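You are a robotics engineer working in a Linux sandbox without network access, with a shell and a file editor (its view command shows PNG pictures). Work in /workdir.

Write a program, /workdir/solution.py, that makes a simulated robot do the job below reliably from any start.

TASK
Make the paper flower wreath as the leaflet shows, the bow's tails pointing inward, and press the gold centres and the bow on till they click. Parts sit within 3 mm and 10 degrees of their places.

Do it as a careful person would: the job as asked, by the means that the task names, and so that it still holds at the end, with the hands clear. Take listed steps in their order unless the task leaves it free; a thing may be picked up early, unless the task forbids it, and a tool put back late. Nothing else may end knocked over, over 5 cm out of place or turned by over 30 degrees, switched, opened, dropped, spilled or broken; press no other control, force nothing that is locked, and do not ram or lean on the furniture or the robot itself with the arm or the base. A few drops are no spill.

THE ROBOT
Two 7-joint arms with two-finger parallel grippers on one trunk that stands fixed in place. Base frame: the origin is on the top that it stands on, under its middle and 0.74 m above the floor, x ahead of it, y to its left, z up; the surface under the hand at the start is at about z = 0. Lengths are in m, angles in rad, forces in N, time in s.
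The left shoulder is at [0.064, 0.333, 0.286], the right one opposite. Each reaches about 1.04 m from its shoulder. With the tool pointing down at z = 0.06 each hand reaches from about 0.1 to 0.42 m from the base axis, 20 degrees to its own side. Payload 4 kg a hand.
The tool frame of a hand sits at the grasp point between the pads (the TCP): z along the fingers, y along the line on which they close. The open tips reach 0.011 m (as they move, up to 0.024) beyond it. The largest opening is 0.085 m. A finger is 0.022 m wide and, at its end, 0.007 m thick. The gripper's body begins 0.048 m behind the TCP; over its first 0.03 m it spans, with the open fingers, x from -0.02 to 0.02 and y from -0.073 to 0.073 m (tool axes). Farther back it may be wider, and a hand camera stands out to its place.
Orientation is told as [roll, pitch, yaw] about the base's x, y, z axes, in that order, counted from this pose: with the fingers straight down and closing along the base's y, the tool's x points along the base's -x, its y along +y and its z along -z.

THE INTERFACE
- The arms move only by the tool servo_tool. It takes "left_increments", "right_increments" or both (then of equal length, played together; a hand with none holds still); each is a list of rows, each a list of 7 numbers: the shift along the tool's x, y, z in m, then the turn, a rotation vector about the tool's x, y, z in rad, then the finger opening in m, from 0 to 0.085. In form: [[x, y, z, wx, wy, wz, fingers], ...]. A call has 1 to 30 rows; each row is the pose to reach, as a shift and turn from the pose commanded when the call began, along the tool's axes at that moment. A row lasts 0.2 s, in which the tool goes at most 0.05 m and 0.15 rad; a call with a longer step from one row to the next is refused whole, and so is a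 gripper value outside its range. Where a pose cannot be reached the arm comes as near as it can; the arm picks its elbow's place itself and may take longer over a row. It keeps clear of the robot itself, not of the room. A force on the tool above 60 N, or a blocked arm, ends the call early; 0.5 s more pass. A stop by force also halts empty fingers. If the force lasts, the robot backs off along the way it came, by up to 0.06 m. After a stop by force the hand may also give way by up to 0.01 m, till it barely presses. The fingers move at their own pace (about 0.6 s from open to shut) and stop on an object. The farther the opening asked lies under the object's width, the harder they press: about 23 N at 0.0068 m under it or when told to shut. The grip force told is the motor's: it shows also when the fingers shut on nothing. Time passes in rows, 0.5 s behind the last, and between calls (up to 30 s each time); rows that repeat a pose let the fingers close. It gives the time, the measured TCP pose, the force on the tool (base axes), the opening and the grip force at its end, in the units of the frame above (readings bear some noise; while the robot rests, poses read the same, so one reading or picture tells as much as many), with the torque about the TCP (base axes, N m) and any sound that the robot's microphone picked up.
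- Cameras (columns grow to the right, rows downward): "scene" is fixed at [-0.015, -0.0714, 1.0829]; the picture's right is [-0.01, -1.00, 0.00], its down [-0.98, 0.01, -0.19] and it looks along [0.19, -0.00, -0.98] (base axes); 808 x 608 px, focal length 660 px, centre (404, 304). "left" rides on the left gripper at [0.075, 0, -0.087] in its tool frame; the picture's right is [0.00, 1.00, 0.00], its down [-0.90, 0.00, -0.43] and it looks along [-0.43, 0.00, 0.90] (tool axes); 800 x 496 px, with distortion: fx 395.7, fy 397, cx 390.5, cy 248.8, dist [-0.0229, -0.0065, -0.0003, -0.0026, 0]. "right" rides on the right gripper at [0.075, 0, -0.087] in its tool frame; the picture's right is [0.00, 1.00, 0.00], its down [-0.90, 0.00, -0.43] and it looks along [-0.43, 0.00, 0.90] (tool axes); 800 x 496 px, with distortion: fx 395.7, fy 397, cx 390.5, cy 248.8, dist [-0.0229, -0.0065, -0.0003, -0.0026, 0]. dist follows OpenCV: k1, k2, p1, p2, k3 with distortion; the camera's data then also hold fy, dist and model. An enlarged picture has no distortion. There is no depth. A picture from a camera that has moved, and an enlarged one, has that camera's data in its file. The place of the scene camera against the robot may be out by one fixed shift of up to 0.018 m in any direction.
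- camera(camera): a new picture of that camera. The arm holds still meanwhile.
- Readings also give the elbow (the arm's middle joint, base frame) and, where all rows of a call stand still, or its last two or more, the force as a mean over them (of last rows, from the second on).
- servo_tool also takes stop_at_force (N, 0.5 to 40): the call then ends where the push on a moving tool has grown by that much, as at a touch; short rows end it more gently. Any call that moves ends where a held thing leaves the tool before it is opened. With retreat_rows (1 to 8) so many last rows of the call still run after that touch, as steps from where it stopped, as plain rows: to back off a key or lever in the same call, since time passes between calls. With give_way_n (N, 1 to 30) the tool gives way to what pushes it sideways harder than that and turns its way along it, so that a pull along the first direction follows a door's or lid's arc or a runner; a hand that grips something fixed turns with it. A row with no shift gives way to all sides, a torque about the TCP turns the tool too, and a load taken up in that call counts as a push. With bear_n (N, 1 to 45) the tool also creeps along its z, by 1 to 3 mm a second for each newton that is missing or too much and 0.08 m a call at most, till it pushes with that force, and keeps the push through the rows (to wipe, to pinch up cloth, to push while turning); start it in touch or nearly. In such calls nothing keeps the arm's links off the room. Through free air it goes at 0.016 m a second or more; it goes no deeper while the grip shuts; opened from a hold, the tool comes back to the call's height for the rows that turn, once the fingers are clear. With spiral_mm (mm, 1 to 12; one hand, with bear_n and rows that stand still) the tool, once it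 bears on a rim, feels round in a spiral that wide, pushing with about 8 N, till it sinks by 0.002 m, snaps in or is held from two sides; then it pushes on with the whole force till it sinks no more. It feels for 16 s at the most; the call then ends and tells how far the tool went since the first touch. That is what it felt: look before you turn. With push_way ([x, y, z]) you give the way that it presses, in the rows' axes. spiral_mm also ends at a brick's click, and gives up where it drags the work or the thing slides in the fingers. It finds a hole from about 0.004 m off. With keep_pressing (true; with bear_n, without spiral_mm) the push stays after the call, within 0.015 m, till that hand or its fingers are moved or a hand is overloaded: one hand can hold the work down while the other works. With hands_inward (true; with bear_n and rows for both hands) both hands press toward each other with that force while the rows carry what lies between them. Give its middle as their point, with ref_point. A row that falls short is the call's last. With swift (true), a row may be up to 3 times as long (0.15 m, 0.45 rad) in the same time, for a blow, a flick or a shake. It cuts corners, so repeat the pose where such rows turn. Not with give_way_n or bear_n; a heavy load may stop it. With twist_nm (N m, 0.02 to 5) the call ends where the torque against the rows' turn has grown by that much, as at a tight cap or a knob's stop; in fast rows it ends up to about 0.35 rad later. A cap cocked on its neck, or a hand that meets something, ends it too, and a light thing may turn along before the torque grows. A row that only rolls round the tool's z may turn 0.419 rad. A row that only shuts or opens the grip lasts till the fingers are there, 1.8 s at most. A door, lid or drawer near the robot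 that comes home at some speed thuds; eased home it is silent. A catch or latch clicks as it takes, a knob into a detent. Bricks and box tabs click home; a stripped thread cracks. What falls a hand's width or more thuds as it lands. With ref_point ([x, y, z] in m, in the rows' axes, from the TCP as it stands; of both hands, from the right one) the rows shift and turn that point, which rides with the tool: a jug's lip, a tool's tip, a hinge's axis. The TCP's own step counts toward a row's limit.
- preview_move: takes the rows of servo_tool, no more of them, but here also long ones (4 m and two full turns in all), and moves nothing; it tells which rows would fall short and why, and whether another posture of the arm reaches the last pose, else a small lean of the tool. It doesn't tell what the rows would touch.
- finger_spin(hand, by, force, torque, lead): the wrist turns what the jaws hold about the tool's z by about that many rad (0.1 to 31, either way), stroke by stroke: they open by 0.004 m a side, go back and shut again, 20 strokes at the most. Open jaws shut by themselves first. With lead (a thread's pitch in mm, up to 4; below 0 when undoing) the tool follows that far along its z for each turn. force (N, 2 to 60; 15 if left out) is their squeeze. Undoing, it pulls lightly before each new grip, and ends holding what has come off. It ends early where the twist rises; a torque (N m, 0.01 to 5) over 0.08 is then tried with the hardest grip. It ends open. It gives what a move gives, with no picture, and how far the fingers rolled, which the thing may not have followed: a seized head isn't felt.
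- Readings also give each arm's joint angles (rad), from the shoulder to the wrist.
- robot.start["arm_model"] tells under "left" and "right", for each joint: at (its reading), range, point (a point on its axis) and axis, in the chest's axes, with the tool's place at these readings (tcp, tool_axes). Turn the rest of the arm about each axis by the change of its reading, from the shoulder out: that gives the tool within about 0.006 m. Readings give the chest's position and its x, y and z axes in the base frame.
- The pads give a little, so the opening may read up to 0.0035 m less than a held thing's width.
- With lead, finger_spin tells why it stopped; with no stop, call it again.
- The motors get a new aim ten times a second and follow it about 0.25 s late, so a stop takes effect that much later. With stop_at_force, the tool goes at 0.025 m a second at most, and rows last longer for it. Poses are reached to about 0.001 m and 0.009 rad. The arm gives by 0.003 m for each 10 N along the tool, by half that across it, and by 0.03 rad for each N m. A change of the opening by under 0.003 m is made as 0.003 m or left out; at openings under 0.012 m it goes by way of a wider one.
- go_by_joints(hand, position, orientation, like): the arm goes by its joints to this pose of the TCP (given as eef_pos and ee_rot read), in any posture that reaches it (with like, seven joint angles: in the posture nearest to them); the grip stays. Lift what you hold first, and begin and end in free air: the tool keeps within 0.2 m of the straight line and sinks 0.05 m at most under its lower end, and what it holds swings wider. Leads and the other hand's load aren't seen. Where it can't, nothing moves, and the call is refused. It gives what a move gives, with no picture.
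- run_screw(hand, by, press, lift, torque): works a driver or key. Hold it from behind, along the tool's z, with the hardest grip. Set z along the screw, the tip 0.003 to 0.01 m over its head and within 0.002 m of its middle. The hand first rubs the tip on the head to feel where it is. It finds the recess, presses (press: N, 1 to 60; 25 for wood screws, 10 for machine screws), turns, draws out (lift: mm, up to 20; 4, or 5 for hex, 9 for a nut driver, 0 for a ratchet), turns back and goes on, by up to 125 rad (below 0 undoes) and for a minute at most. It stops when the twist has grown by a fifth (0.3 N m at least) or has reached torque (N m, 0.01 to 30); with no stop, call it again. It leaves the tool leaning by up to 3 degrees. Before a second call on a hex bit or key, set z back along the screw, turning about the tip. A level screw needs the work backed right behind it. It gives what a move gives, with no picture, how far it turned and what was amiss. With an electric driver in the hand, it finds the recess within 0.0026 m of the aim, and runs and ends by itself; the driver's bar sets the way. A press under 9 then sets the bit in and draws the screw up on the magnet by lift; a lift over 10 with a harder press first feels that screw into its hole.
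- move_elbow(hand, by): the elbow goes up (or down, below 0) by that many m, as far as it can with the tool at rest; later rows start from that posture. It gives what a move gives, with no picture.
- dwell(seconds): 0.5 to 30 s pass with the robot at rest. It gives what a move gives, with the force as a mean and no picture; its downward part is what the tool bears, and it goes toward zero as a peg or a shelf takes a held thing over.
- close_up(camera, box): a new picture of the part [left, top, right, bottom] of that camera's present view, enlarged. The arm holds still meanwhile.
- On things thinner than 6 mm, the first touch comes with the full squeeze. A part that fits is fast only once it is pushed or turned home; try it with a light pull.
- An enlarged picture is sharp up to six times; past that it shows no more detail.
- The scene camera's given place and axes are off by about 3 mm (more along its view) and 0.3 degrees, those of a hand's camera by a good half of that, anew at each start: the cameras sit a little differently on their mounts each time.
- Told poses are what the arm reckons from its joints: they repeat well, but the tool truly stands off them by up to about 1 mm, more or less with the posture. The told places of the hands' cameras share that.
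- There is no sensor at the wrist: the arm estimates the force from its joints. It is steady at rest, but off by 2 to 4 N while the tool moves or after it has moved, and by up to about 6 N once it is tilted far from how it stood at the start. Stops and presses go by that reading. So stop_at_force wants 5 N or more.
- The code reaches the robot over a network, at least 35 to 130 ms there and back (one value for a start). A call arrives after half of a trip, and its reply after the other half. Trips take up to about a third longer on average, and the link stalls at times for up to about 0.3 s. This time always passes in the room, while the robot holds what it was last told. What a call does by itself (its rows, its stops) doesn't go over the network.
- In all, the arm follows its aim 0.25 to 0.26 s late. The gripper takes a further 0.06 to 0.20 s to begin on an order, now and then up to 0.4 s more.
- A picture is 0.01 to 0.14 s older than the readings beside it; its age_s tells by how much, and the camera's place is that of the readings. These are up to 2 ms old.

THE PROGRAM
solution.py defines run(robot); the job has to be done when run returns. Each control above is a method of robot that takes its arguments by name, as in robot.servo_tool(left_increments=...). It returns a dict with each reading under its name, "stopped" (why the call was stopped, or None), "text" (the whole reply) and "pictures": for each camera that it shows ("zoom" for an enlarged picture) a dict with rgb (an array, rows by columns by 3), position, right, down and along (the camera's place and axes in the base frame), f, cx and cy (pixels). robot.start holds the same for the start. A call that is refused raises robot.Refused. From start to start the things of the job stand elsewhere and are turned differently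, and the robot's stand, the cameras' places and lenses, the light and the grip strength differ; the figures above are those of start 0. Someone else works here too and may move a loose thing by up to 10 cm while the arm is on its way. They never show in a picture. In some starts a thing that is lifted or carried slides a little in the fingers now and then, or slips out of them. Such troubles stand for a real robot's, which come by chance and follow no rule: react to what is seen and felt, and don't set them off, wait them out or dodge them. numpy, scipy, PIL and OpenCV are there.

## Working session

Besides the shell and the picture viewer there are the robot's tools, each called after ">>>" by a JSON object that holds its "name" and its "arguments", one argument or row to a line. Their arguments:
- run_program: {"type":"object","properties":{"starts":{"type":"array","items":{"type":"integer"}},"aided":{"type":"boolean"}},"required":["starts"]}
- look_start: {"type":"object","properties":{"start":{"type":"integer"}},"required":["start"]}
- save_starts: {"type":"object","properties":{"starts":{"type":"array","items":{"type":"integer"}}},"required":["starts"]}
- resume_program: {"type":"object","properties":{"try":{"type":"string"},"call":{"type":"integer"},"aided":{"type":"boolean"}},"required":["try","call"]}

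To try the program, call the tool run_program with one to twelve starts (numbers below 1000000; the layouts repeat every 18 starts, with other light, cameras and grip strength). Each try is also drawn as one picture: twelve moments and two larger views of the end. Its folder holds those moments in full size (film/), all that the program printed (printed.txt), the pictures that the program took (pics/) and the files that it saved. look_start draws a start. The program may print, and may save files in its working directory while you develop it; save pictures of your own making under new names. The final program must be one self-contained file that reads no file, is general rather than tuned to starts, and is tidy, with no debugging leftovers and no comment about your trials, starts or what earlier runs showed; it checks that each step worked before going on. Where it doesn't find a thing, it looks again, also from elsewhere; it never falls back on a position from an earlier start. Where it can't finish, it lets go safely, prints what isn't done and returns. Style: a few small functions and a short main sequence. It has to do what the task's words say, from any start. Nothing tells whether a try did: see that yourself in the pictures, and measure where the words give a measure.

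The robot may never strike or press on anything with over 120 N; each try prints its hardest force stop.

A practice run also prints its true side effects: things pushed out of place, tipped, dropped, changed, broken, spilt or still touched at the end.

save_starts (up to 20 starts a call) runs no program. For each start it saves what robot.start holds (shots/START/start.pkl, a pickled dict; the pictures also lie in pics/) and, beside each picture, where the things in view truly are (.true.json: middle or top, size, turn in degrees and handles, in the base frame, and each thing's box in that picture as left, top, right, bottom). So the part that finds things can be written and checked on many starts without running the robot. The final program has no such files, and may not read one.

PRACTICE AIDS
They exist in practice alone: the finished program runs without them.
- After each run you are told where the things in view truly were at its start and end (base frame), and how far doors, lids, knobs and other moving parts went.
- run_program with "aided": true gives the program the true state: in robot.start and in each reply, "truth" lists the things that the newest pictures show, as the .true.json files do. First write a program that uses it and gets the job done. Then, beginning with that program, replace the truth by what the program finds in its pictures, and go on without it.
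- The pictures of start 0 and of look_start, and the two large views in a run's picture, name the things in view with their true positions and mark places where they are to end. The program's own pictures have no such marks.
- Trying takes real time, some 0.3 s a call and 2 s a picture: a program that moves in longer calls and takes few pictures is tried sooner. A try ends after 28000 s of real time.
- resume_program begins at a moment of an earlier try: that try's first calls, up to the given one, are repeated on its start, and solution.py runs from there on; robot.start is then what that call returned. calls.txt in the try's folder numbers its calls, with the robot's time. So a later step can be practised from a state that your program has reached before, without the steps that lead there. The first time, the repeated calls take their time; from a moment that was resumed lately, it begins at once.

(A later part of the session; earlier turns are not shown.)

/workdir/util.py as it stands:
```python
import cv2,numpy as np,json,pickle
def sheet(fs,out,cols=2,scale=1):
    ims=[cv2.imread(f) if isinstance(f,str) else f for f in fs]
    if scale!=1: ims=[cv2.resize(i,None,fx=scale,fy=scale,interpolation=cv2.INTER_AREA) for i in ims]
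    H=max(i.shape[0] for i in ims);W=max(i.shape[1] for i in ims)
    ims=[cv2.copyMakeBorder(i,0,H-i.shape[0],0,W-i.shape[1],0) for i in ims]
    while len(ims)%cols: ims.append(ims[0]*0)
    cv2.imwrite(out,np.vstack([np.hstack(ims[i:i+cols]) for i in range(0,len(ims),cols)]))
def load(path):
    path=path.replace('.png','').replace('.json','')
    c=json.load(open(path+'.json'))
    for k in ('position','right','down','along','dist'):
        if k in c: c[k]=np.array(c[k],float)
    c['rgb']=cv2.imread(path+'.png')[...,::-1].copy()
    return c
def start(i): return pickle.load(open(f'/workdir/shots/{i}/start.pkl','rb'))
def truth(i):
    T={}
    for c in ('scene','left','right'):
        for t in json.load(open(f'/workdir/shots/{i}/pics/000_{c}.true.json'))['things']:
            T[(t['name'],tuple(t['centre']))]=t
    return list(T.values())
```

View /workdir/v/a.png

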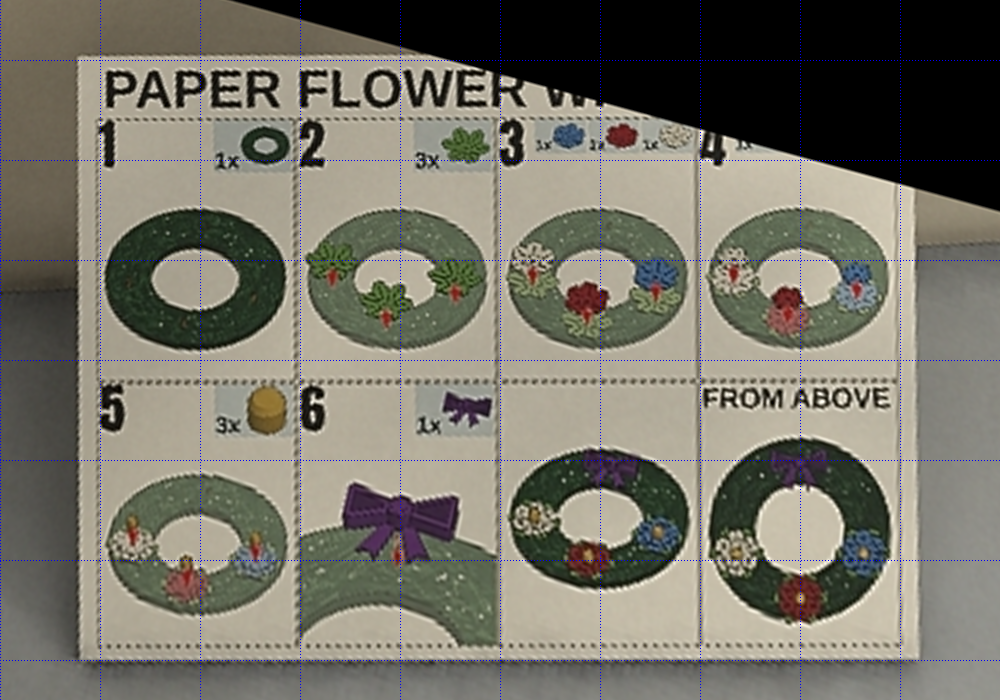

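```bash
cd /workdir; cat > g3.py <<'EOF'
from util import *
ims=[];acc=[]
for i in range(18):
    for s in ('left','right'):
        c=start(i)['pictures'][s]
        K=np.array([[c['f'],0,c['cx']],[0,c['fy'],c['cy']],[0,0,1]]);K2=np.array([[1200,0,640],[0,1200,-100],[0,0,1.]])
        m1,m2=cv2.initUndistortRectifyMap(K,c['dist'],None,K2,(1280,640),cv2.CV_32FC1)
        im=cv2.remap(c['rgb'][...,::-1].copy(),m1,m2,cv2.INTER_CUBIC);acc.append(im)
        if i<3: print(c['f'],c['fy'],c['cx'],c['cy'],c['dist'])
acc=np.array(acc)
A=np.clip(acc[1]*1.6,0,255).astype('u1');A[::50,::4]=(0,255,255);A[::4,40::50]=(0,255,255)
M=((acc.mean(3)<75).mean(0)*255).astype('u1')
sheet([A,cv2.cvtColor(M,8)],'v/a.png',1)
EOF
python3 g3.py
```

```text
395.7 397.0 390.5 248.8 [-0.0229 -0.0065 -0.0003 -0.0026  0.    ]
395.7 397.0 390.5 248.8 [-0.0229 -0.0065 -0.0003 -0.0026  0.    ]
395.7 397.0 390.5 248.8 [-0.0229 -0.0065 -0.0003 -0.0026  0.    ]
395.7 397.0 390.5 248.8 [-0.0229 -0.0065 -0.0003 -0.0026  0.    ]
395.7 397.0 390.5 248.8 [-0.0229 -0.0065 -0.0003 -0.0026  0.    ]
395.7 397.0 390.5 248.8 [-0.0229 -0.0065 -0.0003 -0.0026  0.    ]
```

View /workdir/v/a.png

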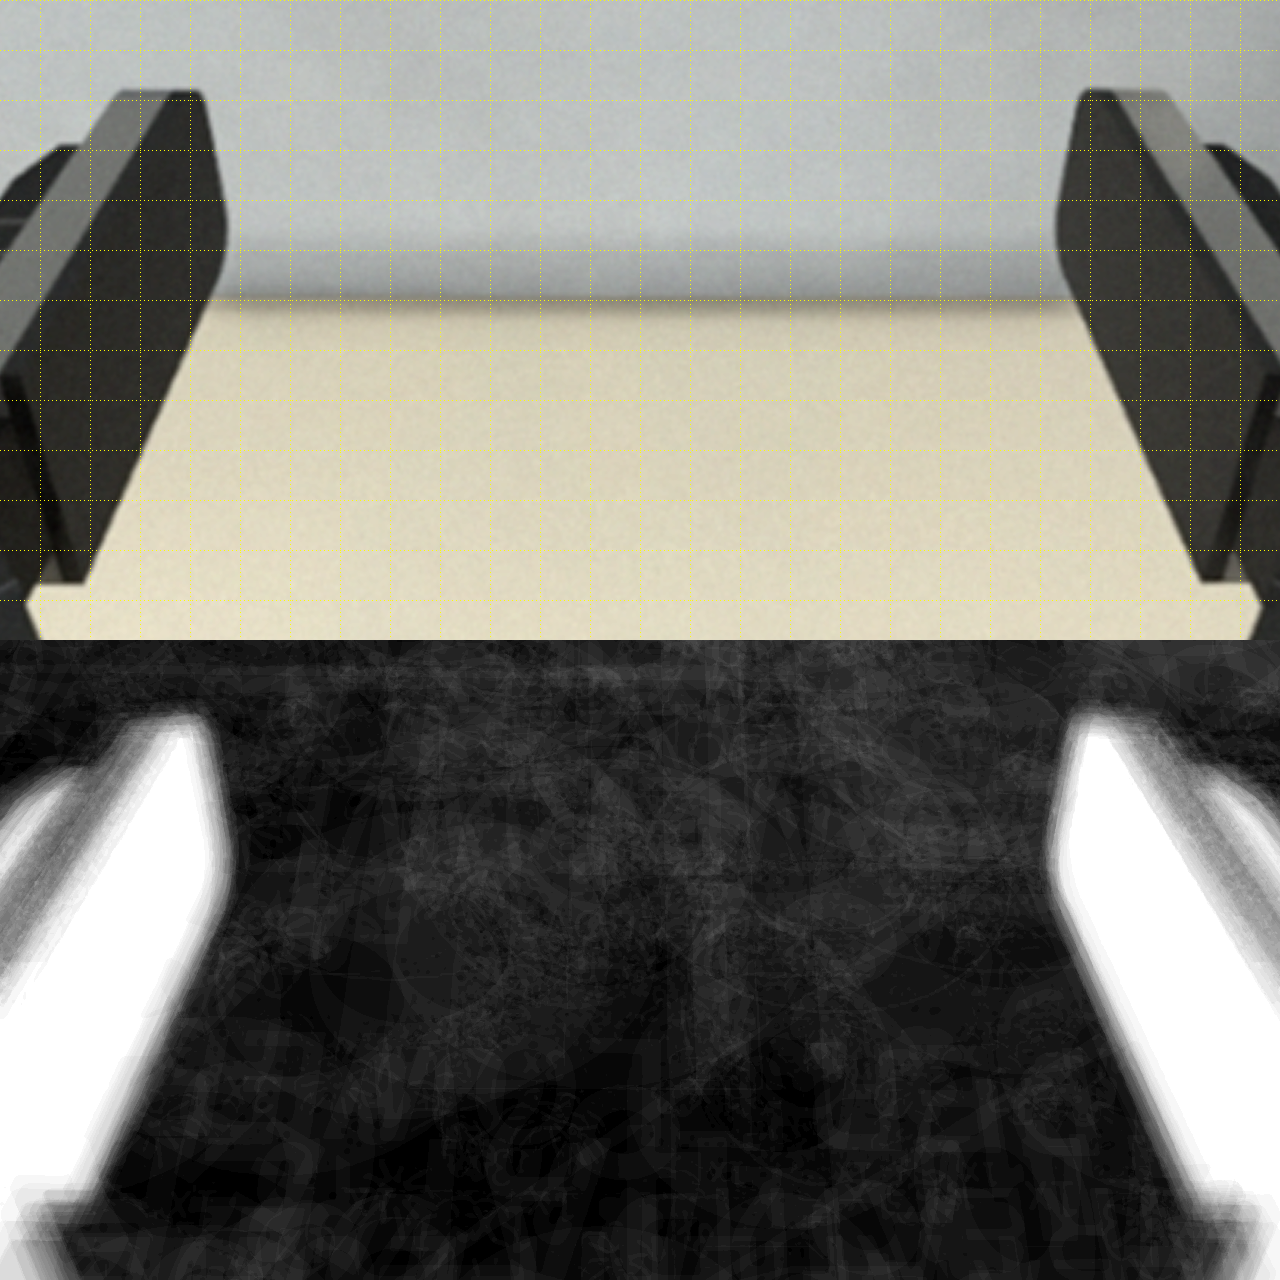

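```bash
cd /workdir; cat runs/006_start1/pics/091_zoom.json; mkdir -p src; cat > src/a_kit.py <<'EOF'
"""Makes the paper flower wreath.

Each part is found in the pictures, taken with the arm and posture that clear the room best,
measured in the fingers, lined up over its peg, put on and checked. Lengths are in m, angles in
rad, and a pose is a 4 x 4 matrix in the base frame.
"""
from dataclasses import dataclass
from itertools import product

import cv2
import numpy as np
from scipy.ndimage import map_coordinates
from scipy.optimize import least_squares
from scipy.spatial.transform import Rotation

MM = 0.001
DEG = np.pi / 180


# ---------------------------------------------------------------- geometry

def pose(position=(0, 0, 0), yaw=0.0, tilt=(0, 0)):
    """A pose turned by yaw about z, then by the rotation vector tilt about the base's x and y."""
    result = np.eye(4)
    result[:3, :3] = (Rotation.from_rotvec([*tilt, 0]) * Rotation.from_euler("z", yaw)).as_matrix()
    result[:3, 3] = position
    return result


def shifted(frame, x=0.0, y=0.0, z=0.0):
    return pose((x, y, z)) @ frame


def apply(frame, points):
    return np.asarray(points) @ frame[:3, :3].T + frame[:3, 3]


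def yaw_of(frame):
    return np.arctan2(frame[1, 0] - frame[0, 1], frame[0, 0] + frame[1, 1])


def tilt_of(frame):
    return np.arccos(min(1.0, abs(frame[2, 2])))


def wrap(angle, period=2 * np.pi):
    return (angle + period / 2) % period - period / 2


def length(vectors):
    return np.linalg.norm(vectors, axis=-1)


def circle(radius, z, count=24):
    angles = np.linspace(0, 2 * np.pi, count + 1)
    return np.stack([radius * np.cos(angles), radius * np.sin(angles), np.full(count + 1, z)], 1)


def edges(corners, spacing=np.inf, margin=0.0):
    """Short pieces (start, end) spread along a polyline, leaving out a margin at its corners."""
    pieces = []
    for a, b in zip(np.array(corners[:-1], float), np.array(corners[1:], float)):
        span = length(b - a)
        count = max(1, round(span / spacing))
        for along in margin + (span - 2 * margin) * (np.arange(count) + 0.5) / count:
            pieces.append([a + (b - a) * along / span, a + (b - a) * (along / span + 0.01)])
    return np.array(pieces)


# ---------------------------------------------------------------- the kit and the leaflet's plan

@dataclass(frozen=True, eq=False)
class Shape:
    """A kind of part. Its origin is the lower end of its hole. Sizes are in m."""
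    radius: float           # of the circle that holds it
    width: float            # between the pads
    grip_height: float      # of the fingertips over its base
    seat: float             # height of its base on the wreath
    release: float          # height over the seat at which the fingers still clear the layer below
    period: float           # turn after which it looks the same; 0 if it is round
    yaw: float              # on the wreath, whose y axis points to the bow
    area: float             # seen from above
    outline: np.ndarray = None
    marks: np.ndarray = None    # edges of its dark print, which lies to their left


def flower_lines(rim, vein_end):
    """Outline and veins of six petals; rim holds the radii (mm) at 0, 7, ... 28 degrees."""
    def on_petal(x, y):
        return x, y, 3.4 + 0.305 * (np.hypot(x, y) - 8.5)

    radii = np.r_[rim[:0:-1], rim]
    angles = np.arange(-28, 29, 7) * DEG
    petal = edges([on_petal(r * np.cos(a), r * np.sin(a)) for r, a in zip(radii, angles)])
    strip = [on_petal(x, y) for x, y in
             ((8.5, -0.35), (vein_end, -0.35), (vein_end, 0.35), (8.5, 0.35), (8.5, -0.35))]
    ends = np.concatenate([edges(strip[1:3]), edges(strip[3:5])])
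    sides = [edges(side, (vein_end - 8.5) / 4, 0.7) for side in (strip[0:2], strip[2:4])]
    vein = np.concatenate([ends, ends, *sides])
    outline = [apply(pose(yaw=k * 60 * DEG), np.concatenate([petal, sides[0]])) for k in range(6)]
    marks = [apply(pose(yaw=k * 60 * DEG), vein) for k in range(6)]
    return np.concatenate([*outline, edges(circle(2.4, 3.0, 8))]) * MM, np.concatenate(marks) * MM


def bow_lines():
    """Outline and dark insets of the bow, whose tails point along its -y."""
    inset = edges([(8.4, -1.6, 10.2), (25.5, -7.3, 10.2), (25.5, 8.7, 10.2), (8.4, 1.6, 10.2),
                   (8.4, -1.6, 10.2)], 3, 1)
    loop = edges([(7, -4.4, 10.2), (29, -11.5, 10.2), (29, 13.3, 10.2), (7, 4.8, 10.2)], 4, 3)
    tail = edges([(2.4, -9, 1.4), (9.1, -29.8, 1.4), (13, -23.8, 1.4), (19.9, -25, 1.4),
                  (12.2, -9, 1.4)], 3, 0.5)
    half = np.concatenate([inset, loop, tail])
    mirror = np.array([-1, 1, 1])
    return (np.concatenate([half, half * mirror]) * MM,
            np.concatenate([inset, inset[:, ::-1] * mirror]) * MM)


SHAPES = {
    "leaf": Shape(0.0285, 0.0507, 0.0040, 0.010, 0.0008, 60 * DEG, 0, 1850e-6,
                  *flower_lines([28.3, 27.4, 25.3, 22.7, 18.7], 23.95)),
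    "large": Shape(0.024, 0.0445, 0.0035, 0.013, 0.0042, 60 * DEG, 30 * DEG, 1600e-6,
                   *flower_lines([23.8, 23.6, 23.2, 21.9, 18.6], 19.94)),
    "small": Shape(0.0166, 0.031, 0.0024, 0.016, 0.0038, 60 * DEG, 0, 770e-6,
                   *flower_lines([16.6, 16.5, 16.1, 15.3, 13.0], 13.85)),
    "centre": Shape(0.006, 0.012, 0.0045, 0.019, 0, 0, 0, 150e-6),
    "bow": Shape(0.032, 0.058, 0.0030, 0.010, 0, 360 * DEG, 0, 1250e-6, *bow_lines()),
}
CENTRE_PROFILE = np.array([(6, 0), (6, 9.5), (4.4, 12), (2, 13)]) * MM      # radius, height

RING_INNER, RING_OUTER, RING_TOP, PEG_CIRCLE = 0.047, 0.095, 0.010, 0.071
PEGS = {"white": (200 * DEG, 0.025), "red": (270 * DEG, 0.025), "blue": (340 * DEG, 0.025),
        "bow": (90 * DEG, 0.0175)}      # bearing on the ring, height of the tip
FLOWERS = ("white", "red", "blue")
STEPS = ([("leaf", "green", peg) for peg in FLOWERS]            # shape, colour, peg
         + [("large", peg, peg) for peg in FLOWERS]
         + [("small", peg, peg) for peg in FLOWERS]
         + [("centre", "gold", peg) for peg in FLOWERS]
         + [("bow", "purple", "bow")])

# The leaflet's frame lies at the middle of its foot, x toward its back. Its drawings of the ring
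# are given by their middle (to the left, up the sheet) and their half height.
LEAFLET_HALF, LEAFLET_SHEET, LEAFLET_SLOPE, LEAFLET_DEPTH = 0.21, 0.30, 61.5 * DEG, 0.18
DRAWINGS = ((0.152, 0.19, 0.035), (0.051, 0.19, 0.035), (-0.05, 0.19, 0.035), (-0.15, 0.19, 0.035),
            (0.151, 0.058, 0.035), (-0.05, 0.07, 0.035), (-0.15, 0.065, 0.046))


def on_leaflet(left, up):
    return np.stack([up * np.cos(LEAFLET_SLOPE), left, up * np.sin(LEAFLET_SLOPE)], -1)


def peg_tip(ring, peg):
    bearing, height = PEGS[peg]
    return apply(ring, [PEG_CIRCLE * np.cos(bearing), PEG_CIRCLE * np.sin(bearing), height])


EOF
cat > src/b_vision.py <<'EOF'
# ---------------------------------------------------------------- pictures

HUES = {"red": (1.3, 0.1), "purple": (0.65, 0.9), "blue": (-0.46, 0.42), "green": (-0.42, -0.65),
        "gold": (0.27, -1.1)}       # log(R / G) and log(B / G) against the grey of the table


class Picture:
    """A picture without distortion, kept as the logarithm of its colours, with its camera."""

    def __init__(self, log, position, axes, focal, centre):
        self.log, self.position, self.axes = log, position, axes
        self.focal, self.centre = focal, centre

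    @classmethod
    def of(cls, data, shift=0.0):
        rgb = np.ascontiguousarray(data["rgb"])
        focal = np.array([data["f"], data.get("fy", data["f"])])
        centre = np.array([data["cx"], data["cy"]])
        if data.get("dist") is not None:
            matrix = np.array([[focal[0], 0, centre[0]], [0, focal[1], centre[1]], [0, 0, 1]])
            rgb = cv2.undistort(rgb, matrix, np.array(data["dist"], float))
        axes = np.array([data["right"], data["down"], data["along"]], float)
        return cls(np.log(rgb.astype(np.float32) + 8), np.add(data["position"], shift), axes,
                   focal, centre - 0.5)

    def depth(self, points):
        return (points - self.position) @ self.axes[2]

    def project(self, points):
        local = (points - self.position) @ self.axes.T
        return self.centre + self.focal * local[..., :2] / np.maximum(local[..., 2:], 1e-3)

    def at_height(self, pixel, z):
        ray = np.r_[(pixel - self.centre) / self.focal, 1] @ self.axes
        return self.position + ray * (z - self.position[2]) / ray[2]

    def around(self, point, half, step):
        """The part within half of a point, resampled so that a pixel there measures step."""
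        scale = self.depth(point) / (self.focal * step)
        size = round(half / step)
        offset = size - self.project(point) * scale
        log = self.log
        if scale[0] < 0.9:
            log = cv2.GaussianBlur(log, (0, 0), 0.4 / scale[0])
        log = cv2.warpAffine(log, np.c_[np.diag(scale), offset], (2 * size, 2 * size),
                             flags=cv2.INTER_CUBIC, borderMode=cv2.BORDER_REPLICATE)
        return Picture(log, self.position, self.axes, self.focal * scale,
                       self.centre * scale + offset)


def sample(image, pixels, order=1):
    return map_coordinates(image, [pixels[..., 1], pixels[..., 0]], order=order)


def blur(image, sigma):
    return cv2.GaussianBlur(image, (0, 0), sigma)


def goldness(log):
    """Positive on gold, near zero or below on the table, the ring and the flowers."""
    red, green, blue = np.moveaxis(log, -1, 0)
    return np.minimum(green - blue, 4 * (red - green) + 0.6) - 2 * np.maximum(red - green - 0.6, 0)


def edge_field(log, spread):
    """The direction of the edges at each pixel, as a complex number of twice their angle."""
    smooth = blur(log, 0.9)
    slope = (cv2.Sobel(smooth, cv2.CV_32F, 1, 0) + 1j * cv2.Sobel(smooth, cv2.CV_32F, 0, 1)) / 8
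    field = (slope ** 2).sum(2) / ((np.abs(slope) ** 2).sum(2) + 0.02 ** 2)
    return blur(field.real.astype(np.float32), spread) + 1j * blur(field.imag.astype(np.float32), spread)


def match(picture, outlines, point, reach, step=0.25 * MM, bonus=None):
    """Finds which of the outlines shows best near point: its index, its level shift and its score."""
    size = max(length(lines - point).max() for lines in outlines)
    view = picture.around(point, size + reach + 4 * step, step)
    field = edge_field(view.log, 1.5)
    span = round(reach / step)
    best = (0, np.zeros(3), -np.inf)
    for index, lines in enumerate(outlines):
        pixels = view.project(lines)
        along = (pixels[:, 1] - pixels[:, 0]) @ [1, 1j]
        corners = np.clip(np.round(pixels[:, 0]).astype(int) - span, 0, len(field) - 2 * span - 1)
        score = sum((field[v:v + 2 * span + 1, u:u + 2 * span + 1] * weight).real
                    for (u, v), weight in zip(corners, -np.conj(along / np.abs(along)) ** 2))
        score /= len(lines)
        if bonus is not None:
            low = len(field) // 2 - span
            score += bonus(view.log)[low:low + 2 * span + 1, low:low + 2 * span + 1]
        if score.max() > best[2]:
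            move = np.array(np.unravel_index(score.argmax(), score.shape))[::-1] - span
            best = (index, view.at_height(view.project(point) + move, point[2]) - point, score.max())
    return best


def refine(view, image, lines_at, start, reaches):
    """Fits the parameters of lines_at to edges of image that are darker on the lines' left.

    Gives the parameters and the share of the lines that then lie on an edge.
    """
    values = np.array(start, float)
    for reach in reaches:
        pixels = view.project(lines_at(values))
        along = pixels[:, 1] - pixels[:, 0]
        normals = along[:, ::-1] * [-1, 1] / length(along)[:, None]
        offsets = np.arange(-reach - 1, reach + 1.01, 0.125)
        profile = sample(image, pixels[:, :1] + offsets[:, None] * normals[:, None], 3)
        rise = profile[:, 16:] - profile[:, :-16]
        found = pixels[:, 0] + offsets[8:-8][rise.argmax(1), None] * normals
        clear = rise.max(1) > 0.3 * np.median(rise.max(1))

        def misses(trial):
            return ((view.project(lines_at(trial)[:, 0]) - found) * normals).sum(1) * clear

        values = least_squares(misses, values, loss="cauchy", f_scale=max(0.6, reach / 5)).x
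    return values, np.mean(clear & (np.abs(misses(values)) < 1.0))


def nudged(frame, values):
    """The frame shifted by three values in mm and turned by up to three more, in degrees."""
    result = shifted(frame, *values[:3] * MM)
    turn = np.r_[values[3:], 0, 0, 0][:3] * DEG
    result[:3, :3] = Rotation.from_rotvec(turn).as_matrix() @ frame[:3, :3]
    return result


def centre_outline(picture, frame):
    """The silhouette of a gold centre, running counterclockwise as the camera sees it."""
    points = apply(frame, np.concatenate([circle(r, z, 36)[:-1] for r, z in CENTRE_PROFILE]))
    hull = cv2.convexHull(picture.project(points).astype(np.float32), clockwise=True,
                          returnPoints=False)[:, 0]
    return edges(points[np.r_[hull, hull[0]]], 1 * MM)


def rough_pose(picture, shape, guesses, reach):
    """The best of the guessed poses of a part, shifted level onto its outline, and its score."""
    outlines = [centre_outline(picture, guess) if shape.outline is None else apply(guess, shape.outline)
                for guess in guesses]
    index, shift, score = match(picture, outlines, guesses[0][:3, 3], reach)
    return shifted(guesses[index], *shift), score


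def exact_pose(picture, shape, guess):
    """The full pose of a printed part in an enlarged picture, and how well its print fits."""
    view = picture.around(guess[:3, 3], shape.radius + 0.012, 0.1 * MM)
    values, share = refine(view, blur(view.log.mean(2), 1.0),
                           lambda trial: apply(nudged(guess, trial), shape.marks),
                           np.zeros(6), (10, 7, 4, 3))
    return nudged(guess, values), share


def find_peg(picture, guess, reach):
    """The middle of the flat tip of a peg near guess, or None."""
    def gold_core(log):
        return np.clip(blur(goldness(log), 4), 0, 0.5)

    rim = edges(circle(1 * MM, 0, 20)) + guess
    _, shift, score = match(picture, [rim], guess, reach, 0.08 * MM, gold_core)
    return guess + shift if score > 0.6 else None


def camera_shift(picture, tool):
    """How far a hand's camera truly sits off its told place, judged by the open pads in view."""
    inner = edges([(-11, 42.5, -25), (-11, 42.5, 5)], 3)
    sole = edges([(-6, 42.5, 11), (9, 42.5, 11)], 3)
    tip = edges([(11, 43.5, 11), (11, 48.5, 11)], 1)
    heel = edges([(-11, 45.5, -26.5), (-11, 43, -26.5)], 1)
    pad = np.concatenate([inner, sole, tip, heel])[:, ::-1]
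    lines = apply(tool, np.concatenate([pad, pad[:, ::-1] * [1, -1, 1]]) * MM)
    values, share = refine(picture, blur(picture.log.mean(2), 0.7), lambda trial: lines - trial * MM,
                           np.zeros(3), (12, 8, 4, 2))
    return tool[:3, :3].T @ values * MM if share > 0.6 and length(values) < 6 else None


def find_leaflet(pictures):
    """The leaflet's frame, from where its green drawings show, and how well they do."""
    def drawn(scale, count):
        return np.concatenate([on_leaflet(left + 0.045 * scale * unit[:, 0], up + half * scale * unit[:, 1])
                               for left, up, half in DRAWINGS for unit in [circle(1, 0, count)[:-1]]])

    ink, paper = drawn(0.76, 10), np.concatenate([drawn(0.25, 4), drawn(1.25, 6)])
    greens = []
    for picture in pictures:
        log = picture.log - np.median(picture.log - picture.log[..., 1:2], axis=(0, 1))
        greens.append(blur(((2 * log[..., 1] - log[..., 0] - log[..., 2]) > 0.22).astype(np.float32), 1.5))

    def scores(places, yaw):
        turn = pose(yaw=yaw)
        return sum(sign * sample(green, picture.project(places[:, None] + apply(turn, points)), 0).mean(1)
                   for picture, green in zip(pictures, greens) for sign, points in ((1, ink), (-1, paper)))

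    best = (0.0, np.array([0.45, 0, 0]), 0.0)
    for reach, step, turn, turn_step in ((0.33, 0.015, 72, 6), (0.021, 0.003, 6, 1)):
        grid = np.arange(-reach, reach + 1e-6, step)
        places = best[1] + np.array(list(product(grid, grid, [0])))
        for yaw in best[2] + np.arange(-turn, turn + 1, turn_step) * DEG:
            score = scores(places, yaw)
            if score.max() > best[0]:
                best = (score.max(), places[score.argmax()], yaw)
    return pose(best[1], best[2]), best[0]


CELL = 0.002
TABLE = np.stack(np.meshgrid(np.arange(-0.1, 0.9, CELL), np.arange(-0.8, 0.8, CELL), [0.005],
                             indexing="ij"), -1)[:, :, 0]


def cell_of(point):
    index = np.round((point[:2] - TABLE[0, 0, :2]) / CELL).astype(int)
    return tuple(np.clip(index, 0, np.array(TABLE.shape[:2]) - 1))


def top_view(picture, leaflet, spheres):
    """The table from above: a mask for each colour, and the mask of what the picture shows."""
    shown = np.ones(picture.log.shape[:2], np.uint8)
    for *middle, radius in spheres:
        depth = picture.depth(np.array(middle))
        if depth > radius:
            pixel = np.round(picture.project(np.array(middle))).astype(int)
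            cv2.circle(shown, tuple(pixel.tolist()), int(picture.focal[0] * radius / depth), 0, -1)
    pixels = picture.project(TABLE).astype(np.float32)
    shown = cv2.remap(shown, pixels, None, cv2.INTER_NEAREST) > 0

    local = apply(np.linalg.inv(leaflet), TABLE)
    eye = apply(np.linalg.inv(leaflet), picture.position)
    normal = np.array([-np.sin(LEAFLET_SLOPE), 0, np.cos(LEAFLET_SLOPE)])
    share = np.clip(eye @ normal / ((eye - local) @ normal + 1e-9), 0, 1)
    hit = eye + (local - eye) * share[..., None]
    shown &= ~((local[..., 0] > -0.008) & (np.abs(hit[..., 1]) < LEAFLET_HALF + 0.012)
               & (hit[..., 2] < LEAFLET_SHEET)) & (local[..., 0] < LEAFLET_DEPTH)
    distance = length(TABLE - picture.position)
    shown &= (distance < 2 * picture.position[2]) & (picture.depth(TABLE) > 0.02)

    log = cv2.remap(blur(picture.log, 0.6), pixels, None, cv2.INTER_LINEAR)
    if not shown.any():
        return {name: shown for name in (*HUES, "white")}, shown
    tint = log[..., ::2] - log[..., 1:2]
    tint -= np.median(tint[shown & (length(tint) < 0.25)], axis=0)
    hue = (tint @ np.array([value / length(value) for value in HUES.values()]).T).argmax(-1)
    masks = {name: (hue == k) & (length(tint) > 0.42 * length(value)) & shown
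             for k, (name, value) in enumerate(HUES.items())}
    light = np.exp(log.mean(-1)).clip(0, 255).astype(np.uint8)
    masks["white"] = (light > 1.2 * cv2.medianBlur(light, 51)) & (length(tint) < 0.25) & shown
    return masks, shown


def find_parts(masks, shown):
    """The loose parts in a top view: (shape, colour, place)."""
    kinds = {"green": ("leaf",), "gold": ("centre",), "purple": ("bow",)}
    whole = cv2.erode(shown.astype(np.uint8), np.ones((5, 5))) > 0
    parts = []
    for colour, mask in masks.items():
        mask = cv2.morphologyEx(mask.astype(np.uint8), cv2.MORPH_CLOSE, np.ones((3, 3)))
        if colour == "white":
            mask = cv2.morphologyEx(mask, cv2.MORPH_OPEN, np.ones((3, 3)))
        for contour in cv2.findContours(mask, cv2.RETR_EXTERNAL, cv2.CHAIN_APPROX_NONE)[0]:
            (column, row), radius = cv2.minEnclosingCircle(contour)
            area = (cv2.contourArea(contour) + len(contour) / 2 + 1) * CELL ** 2
            if not whole[contour[:, 0, 1], contour[:, 0, 0]].all():
                continue
            for name in kinds.get(colour, ("large", "small")):
                shape = SHAPES[name]
                slack = 2.2 if name == "centre" else 1.4
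                if 1 / slack < area / shape.area < slack and abs(radius * CELL - shape.radius) < 0.0055:
                    parts.append((name, colour, np.array([*TABLE[0, 0, :2] + CELL * np.array([row, column]), 0])))
    return parts


def find_ring(masks):
    """The middle of the ring in a top view, and the share of it that shows."""
    distance = length(np.mgrid[-58:59, -58:59].T * CELL)
    band = ((distance > RING_INNER) & (distance < RING_OUTER)).astype(np.float32)
    kernel = (band - (1 - band) * (distance < 0.115)) / band.sum()
    score = cv2.filter2D(masks["green"].astype(np.float32), -1, kernel.astype(np.float32))
    return TABLE[np.unravel_index(score.argmax(), score.shape)] * [1, 1, 0], score.max()


def ring_pose(picture, middle):
    """The ring's pose, from the uneven spacing of its pegs, and how well they show."""
    rims = np.concatenate([edges(circle(r, RING_TOP, 60)) for r in (RING_INNER, RING_OUTER)])
    _, shift, _ = match(picture, [rims + middle], middle, 0.01, 0.5 * MM)
    view = picture.around(middle, 0.12, 0.5 * MM)
    gold = cv2.dilate(np.clip(blur(goldness(view.log), 1.2), 0, 0.5), np.ones((5, 5)))
    rings = [pose(middle + shift, yaw) for yaw in np.arange(0, 360, 0.5) * DEG]
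    tips = np.array([[peg_tip(ring, peg) for peg in PEGS] for ring in rings])
    score = sample(blur(gold, 2), view.project(tips)).mean(1) / 0.5
    return rings[score.argmax()], score.max()


EOF
cat > src/c_arm.py <<'EOF'
# ---------------------------------------------------------------- the robot's body

FINGERS_DOWN = np.diag([-1.0, 1.0, -1.0, 1.0])
UPPER_ARM, FOREARM, HAND = 0.4208, 0.3143, 0.3095
MAST = np.array([(0, 0, 0.03, 0.05), (0, 0, 0.075, 0.045), (0.04, 0, 0.11, 0.036),
                 (0, 0, 0.115, 0.04), (-0.07, 0, 0.115, 0.045)]
                + [(0.033 - 0.265 * z, 0, z, 0.027) for z in np.arange(0.16, 1.0, 0.035)])


def tip_reach(opening):
    """How far the fingertips stand beyond the TCP at this opening."""
    return np.interp(opening, (0, 0.015, 0.03, 0.046, 0.057, 0.066, 0.085),
                     (0.0240, 0.0242, 0.0234, 0.0215, 0.0196, 0.0173, 0.0108))


def hand_spheres(opening):
    """Spheres (x, y, z, radius) round the hand in the tool frame; the fingers come first."""
    tip, half = tip_reach(opening), opening / 2
    paired = ((0, half + 0.004, tip - 0.01, 0.013), (0, half + 0.009, tip - 0.035, 0.016),
              (0, 0.03 + 0.6 * half, -0.045, 0.022), (0, 0.035 + 0.3 * half, -0.07, 0.022),
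              (0.055, 0.025, -0.162, 0.025))
    return np.array([(x, side * y, z, r) for x, y, z, r in paired for side in (1, -1)]
                    + [(0.08, 0, -0.097, 0.022), (0, 0, -0.09, 0.042), (0, 0, -0.13, 0.042),
                       (0, 0, -0.175, 0.043), (0, 0, -0.22, 0.04), (0, 0, -0.265, 0.04)])


def gap(a, b):
    """The least distance between the spheres a (..., n, 4) and the spheres b (m, 4)."""
    squares = ((a[..., :3] ** 2).sum(-1)[..., None] + (b[:, :3] ** 2).sum(-1)
               - 2 * a[..., :3] @ b[:, :3].T)
    return (np.sqrt(np.maximum(squares, 0)) - a[..., 3:] - b[:, 3]).min((-1, -2))


class Chain:
    """The kinematics of one arm, for many postures at once."""

    def __init__(self, start, side):
        model, chest = start["arm_model"][side], np.array(start["chest position"])
        self.zero, self.limits = np.array(model["at"]), np.array(model["range"])
        self.points = np.array(model["point"]) + chest
        self.axes = np.array(model["axis"]) / length(model["axis"])[:, None]
        self.tcp, self.tool_axes = np.array(model["tcp"]) + chest, np.array(model["tool_axes"]).T
        self.shoulder = np.array([*self.points[0, :2], self.points[1, 2]])
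        self.column = np.array([(*self.shoulder[:2], z, 0.048) for z in np.arange(0.03, 0.3, 0.042)])

    def forward(self, joints):
        """The joints' points and axes and the tool's poses."""
        turn, shift = np.tile(np.eye(3), (len(joints), 1, 1)), np.zeros((len(joints), 3))
        points, axes = [], []
        for point, axis, angles in zip(self.points, self.axes, (joints - self.zero).T):
            points.append(turn @ point + shift)
            axes.append(turn @ axis)
            turn = turn @ Rotation.from_rotvec(angles[:, None] * axis).as_matrix()
            shift = points[-1] - turn @ point
        tools = np.tile(np.eye(4), (len(joints), 1, 1))
        tools[:, :3, :3], tools[:, :3, 3] = turn @ self.tool_axes, turn @ self.tcp + shift
        return np.stack(points, 1), np.stack(axes, 1), tools

    def upright(self, tools):
        """Postures near the tool poses with the elbow straight over the line to the wrist."""
        wrist = tools[:, :3, 3] - HAND * tools[:, :3, 2] - self.shoulder
        span = np.clip(length(wrist), 0.2, 0.73)
        joints = np.zeros((len(tools), 7))
        joints[:, 0] = np.arctan2(wrist[:, 1], wrist[:, 0]) * np.sign(self.axes[0, 2])
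        joints[:, 1] = (np.arctan2(length(wrist[:, :2]), wrist[:, 2])
                        - np.arccos((UPPER_ARM ** 2 + span ** 2 - FOREARM ** 2) / (2 * UPPER_ARM * span)))
        joints[:, 3] = np.arccos((span ** 2 - UPPER_ARM ** 2 - FOREARM ** 2) / (2 * UPPER_ARM * FOREARM))
        joints[:, 5] = np.pi - joints[:, 1] - joints[:, 3]
        _, axes, reached = self.forward(joints)
        have, want = reached[:, :3, 0], tools[:, :3, 0]
        joints[:, 6] = np.arctan2((np.cross(have, want) * axes[:, 6]).sum(1), (have * want).sum(1))
        return joints

    def inverse(self, tools, seeds):
        """Postures for the tool poses that keep the seeds' third joint, and which are usable."""
        joints, free = seeds.copy(), [0, 1, 3, 4, 5, 6]
        for _ in range(16):
            points, axes, reached = self.forward(joints)
            turn = Rotation.from_matrix(tools[:, :3, :3] @ reached[:, :3, :3].transpose(0, 2, 1))
            error = np.hstack([tools[:, :3, 3] - reached[:, :3, 3], 0.3 * turn.as_rotvec()])
            levers = reached[:, None, :3, 3] - points
            jacobian = np.concatenate([np.cross(axes, levers), 0.3 * axes], 2)[:, free]
            step = np.linalg.solve(jacobian @ jacobian.transpose(0, 2, 1) + 1e-5 * np.eye(6),
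                                   jacobian @ error[..., None])[..., 0]
            joints[:, free] += step / np.maximum(1, np.abs(step).max(1, keepdims=True) / 0.5)
        joints = wrap(joints)
        spare = np.minimum(joints - self.limits[:, 0] - (0.2, 0.1, 0.2, 0.3, 0.2, 0.1, 0.2),
                           self.limits[:, 1] - joints - (0.2, 0.1, 0.2, 0.04, 0.2, 0.1, 0.2))
        return joints, (length(error) < 1 * MM) & (spare > 0).all(1)

    def spheres(self, joints, opening):
        """Spheres round the moving links, from the fingers to the shoulder."""
        points, axes, tools = self.forward(joints)
        hand = hand_spheres(opening)
        middles = [tools[:, :3, :3] @ sphere[:3] + tools[:, :3, 3] for sphere in hand]
        radii = list(hand[:, 3])
        for joint, above, wide, radius in ((5, 3, 0.022, 0.044), (3, 1, 0.026, 0.053), (1, None, 0.026, 0.053)):
            middles += [points[:, joint] + side * wide * axes[:, joint] for side in (1, -1)]
            radii += [radius] * 2
            if above is not None:
                shares = np.arange(1, 7) / 7
                middles += [points[:, joint] + s * (points[:, above] - points[:, joint]) for s in shares]
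                radii += [radius - 0.002] * 6
        middles = np.stack(middles, 1)
        return np.concatenate([middles, np.broadcast_to(np.array(radii)[:, None], (*middles.shape[:2], 1))], 2)


EOF
cat > t_vis.py <<'EOF'
from util import *
import time
exec(''.join(open(f'src/{n}.py').read() for n in ('a_kit','b_vision','c_arm')))
np.set_printoptions(precision=3,suppress=True,linewidth=200)
def toolpose(s,side):
    T=np.eye(4);T[:3,:3]=Rotation.from_euler('xyz',s[side+'_ee_rot']).as_matrix();T[:3,3]=s[side+'_eef_pos'];return T@FINGERS_DOWN
NM={'leaf rosette':('leaf','green'),'gold flower centre':('centre','gold'),'purple paper bow':('bow','purple')}
for a in ('large','small'):
    for c in FLOWERS: NM[f'{a} {c} flower']=(a,c)
if __name__=='__main__':
  sh=[]
  for i in range(18):
    s=start(i);T=truth(i);P={k:Picture.of(v) for k,v in s['pictures'].items()}
    cs=[camera_shift(P[k],toolpose(s,k)) for k in ('left','right')];sh+=[c for c in cs if c is not None]
    t0=time.time();L,sc=find_leaflet(list(P.values()));t1=time.time()
    t=[t for t in T if 'leaflet' in t['name']][0];y=np.radians(t['yaw']+90);foot=np.array(t['centre'][:2])-0.0965*np.array([np.cos(y),np.sin(y)])
    print(i,'shift',[None if c is None else (c*1e3).round(1) for c in cs],'leaflet err',((L[:2,3]-foot)*1e3).round(),round(np.degrees(yaw_of(L)-y)),round(sc,2),'t',round(t1-t0,1))
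    sp={k:Chain(s,k).spheres(np.array([s[k+'_joint angles']]),0.085)[0] for k in ('left','right')}
    allsp=np.concatenate([*sp.values(),MAST,Chain(s,'left').column,Chain(s,'right').column])
    got=set();msg=''
    for k,p in P.items():
        t0=time.time();m,shown=top_view(p,L,allsp);f=find_parts(m,shown);r=find_ring(m)
        ring=[t for t in T if 'ring' in t['name']][0]
        if k=='scene' or r[1]>0.3: msg+=f' [{k} ring {((r[0][:2]-ring["centre"][:2])*1e3).round()} {r[1]:.2f}]'
        for n,c,pl in f:
            h=[j for j,t in enumerate(T) if NM.get(t['name'])==(n,c) and length(pl[:2]-t['centre'][:2])<0.03]
            if h: got.add(h[0])
            else: msg+=f' FALSE {k} {n} {c} {pl[:2]}'
        for j,t in enumerate(T):
            if t['name'] in NM and cv2.erode(shown.astype('u1'),np.ones((41,41)))[cell_of(np.array(t['centre']))] and not any((n,c)==NM[t['name']] and length(pl[:2]-t['centre'][:2])<0.03 for n,c,pl in f): msg+=f' MISS {k} {t["name"]} {t["centre"][:2]}'
    print('    found',len(got),msg,round(time.time()-t0,2))
  print(np.mean(sh,0)*1e3,np.std(sh,0)*1e3,len(sh))
EOF
python3 t_vis.py
```

```text
{"position": [0.4453, -0.3462, 0.1473], "right": [0.967, 0.2547, 0.0009], "down": [0.2293, -0.8723, 0.4317], "along": [0.1108, -0.4173, -0.902], "f": 927.4, "cx": 404.0, "cy": 86.8, "age_s": 0.036}0 shift [None, array([ 0.4, -0.4,  0.9])] leaflet err [5. 6.] -1 1.07 t 2.0
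    found 11  [scene ring [ 4. 13.] 0.78] MISS scene gold flower centre [0.255, -0.206] MISS scene purple paper bow [0.133, -0.242] 0.16
1 shift [array([-0. ,  1.3,  0.1]), array([ 1.6, -0.1,  0. ])] leaflet err [ 5. -8.] 0 1.38 t 2.1
    found 13  [scene ring [4. 0.] 0.83] [right ring [2. 0.] 0.36] [left ring [2. 0.] 0.31] 0.25
2 shift [array([-2.1, -0.3, -0.1]), array([-0.2,  0.8,  1.9])] leaflet err [-1.  3.] 0 0.72 t 2.0
    found 9  [scene ring [-14.  -4.] 0.92] 0.16
3 shift [array([-0.9,  2.3, -3.2]), array([-1.2,  0.7,  0.3])] leaflet err [  5. -12.] 1 1.33 t 2.3
    found 11  [scene ring [  1. -17.] 0.80] MISS scene gold flower centre [0.352, 0.357] MISS scene gold flower centre [0.369, 0.31] MISS scene gold flower centre [0.359, -0.197] MISS scene purple paper bow [0.087, 0.084] [right ring [1. 1.] 0.60] 0.18
4 shift [array([ 0.9,  0.4, -1.2]), array([ 1.5,  0.6, -2.3])] leaflet err [ 2. -9.] 0 1.16 t 2.1
    found 11  [scene ring [-10.  -7.] 0.58] MISS scene gold flower centre [0.251, 0.221] MISS scene gold flower centre [0.132, 0.182] MISS scene gold flower centre [0.356, -0.18] 0.16
5 shift [array([-0.6, -0.9,  0.1]), array([-0.7,  0.9,  3. ])] leaflet err [  6. -11.] 1 1.19 t 2.0
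    found 13  [scene ring [  3. -13.] 0.93] [right ring [-1.  1.] 0.78] [left ring [1. 3.] 0.51] 0.15
6 shift [array([ 0.5,  0.4, -2.9]), array([-2.6, -1.2,  0. ])] leaflet err [ 8. -5.] 0 1.03 t 2.1
    found 10  [scene ring [13.  0.] 0.94] MISS scene gold flower centre [0.458, 0.242] [right ring [-1.  4.] 0.41] 0.26
7 shift [array([-1.9, -0.8, -1.4]), array([-3.8,  0.9,  0.2])] leaflet err [-2. -5.] 0 1.24 t 1.9
    found 11  [scene ring [-4. -7.] 0.89] [left ring [-2.  3.] 0.55] 0.15
8 shift [array([-0.4, -0.1, -1.4]), array([ 0.1, -0.5,  0.1])] leaflet err [ 6. -6.] -2 0.79 t 1.9
    found 11  [scene ring [  6. -14.] 0.92] MISS scene purple paper bow [0.075, -0.17] [right ring [0. 2.] 0.41] [left ring [2. 2.] 0.70] 0.15
9 shift [array([-2. , -0.5, -0.7]), array([-3.1,  0.8, -0.4])] leaflet err [ -1. -10.] 1 1.3 t 2.2
    found 12  [scene ring [-10. -12.] 0.65] MISS scene gold flower centre [0.347, -0.408] 0.16
10 shift [array([-1.4,  0.2, -1.4]), array([ 1.9, -0.3, -0.9])] leaflet err [-4. -7.] 0 0.75 t 2.0
    found 11  [scene ring [-22.  -9.] 0.90] FALSE scene large white [ 0.441 -0.119] [right ring [4. 1.] 0.93] [left ring [ 0. -3.] 0.64] 0.26
11 shift [array([-1.9, -0.2, -0.7]), array([ 0.3, -0.7, -0.6])] leaflet err [ 2. -8.] 0 1.39 t 1.9
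    found 11  [scene ring [ 2. -1.] 0.77] MISS scene gold flower centre [0.121, -0.117] MISS scene gold flower centre [0.255, -0.28] 0.3
12 shift [array([-1.2,  0.1, -0.4]), array([-0.3, -0.9, -2.6])] leaflet err [-4. -5.] 1 0.94 t 2.1
    found 11  [scene ring [-15.  -8.] 0.69] MISS scene gold flower centre [0.251, -0.096] [right ring [-1.  0.] 0.45] 0.21
13 shift [array([-0.5, -0.3,  0.4]), array([-1.1, -0.2, -0.1])] leaflet err [ 2. -7.] -1 1.15 t 2.0
    found 12  [scene ring [-10. -12.] 0.74] MISS scene gold flower centre [0.329, 0.161] [right ring [0. 2.] 0.31] 0.14
14 shift [None, array([-0.7,  0.1,  2.9])] leaflet err [11. -0.] -1 1.13 t 2.0
    found 10  [scene ring [15.  4.] 0.87] MISS scene gold flower centre [0.159, -0.084] MISS scene gold flower centre [0.114, -0.231] 0.15
15 shift [array([-2.3,  1. ,  1.1]), array([-3.6,  0. ,  3.1])] leaflet err [-0. -8.] 0 0.91 t 2.0
    found 11  [scene ring [-15. -14.] 0.83] MISS scene gold flower centre [0.216, -0.033] MISS scene gold flower centre [0.197, 0.174] MISS scene gold flower centre [0.338, -0.173] [right ring [-3.  0.] 0.93] [left ring [-1. -2.] 0.53] 0.15
16 shift [array([-0.7, -0.1, -2. ]), array([ 1.4, -0.5, -1.5])] leaflet err [ 3. -8.] 0 1.39 t 2.0
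    found 12  [scene ring [ 4. -4.] 0.91] [left ring [0. 2.] 0.34] 0.22
17 shift [array([ 0.3,  1. , -0.3]), array([-0.4,  0.3, -0.9])] leaflet err [5. 1.] -1 1.41 t 2.0
    found 9  [scene ring [5. 2.] 0.77] MISS scene gold flower centre [0.284, 0.12] MISS scene gold flower centre [0.196, 0.146] MISS scene gold flower centre [0.333, -0.216] MISS scene purple paper bow [0.096, -0.119] 0.15
[-0.734  0.105 -0.317] [1.419 0.738 1.504] 34
```

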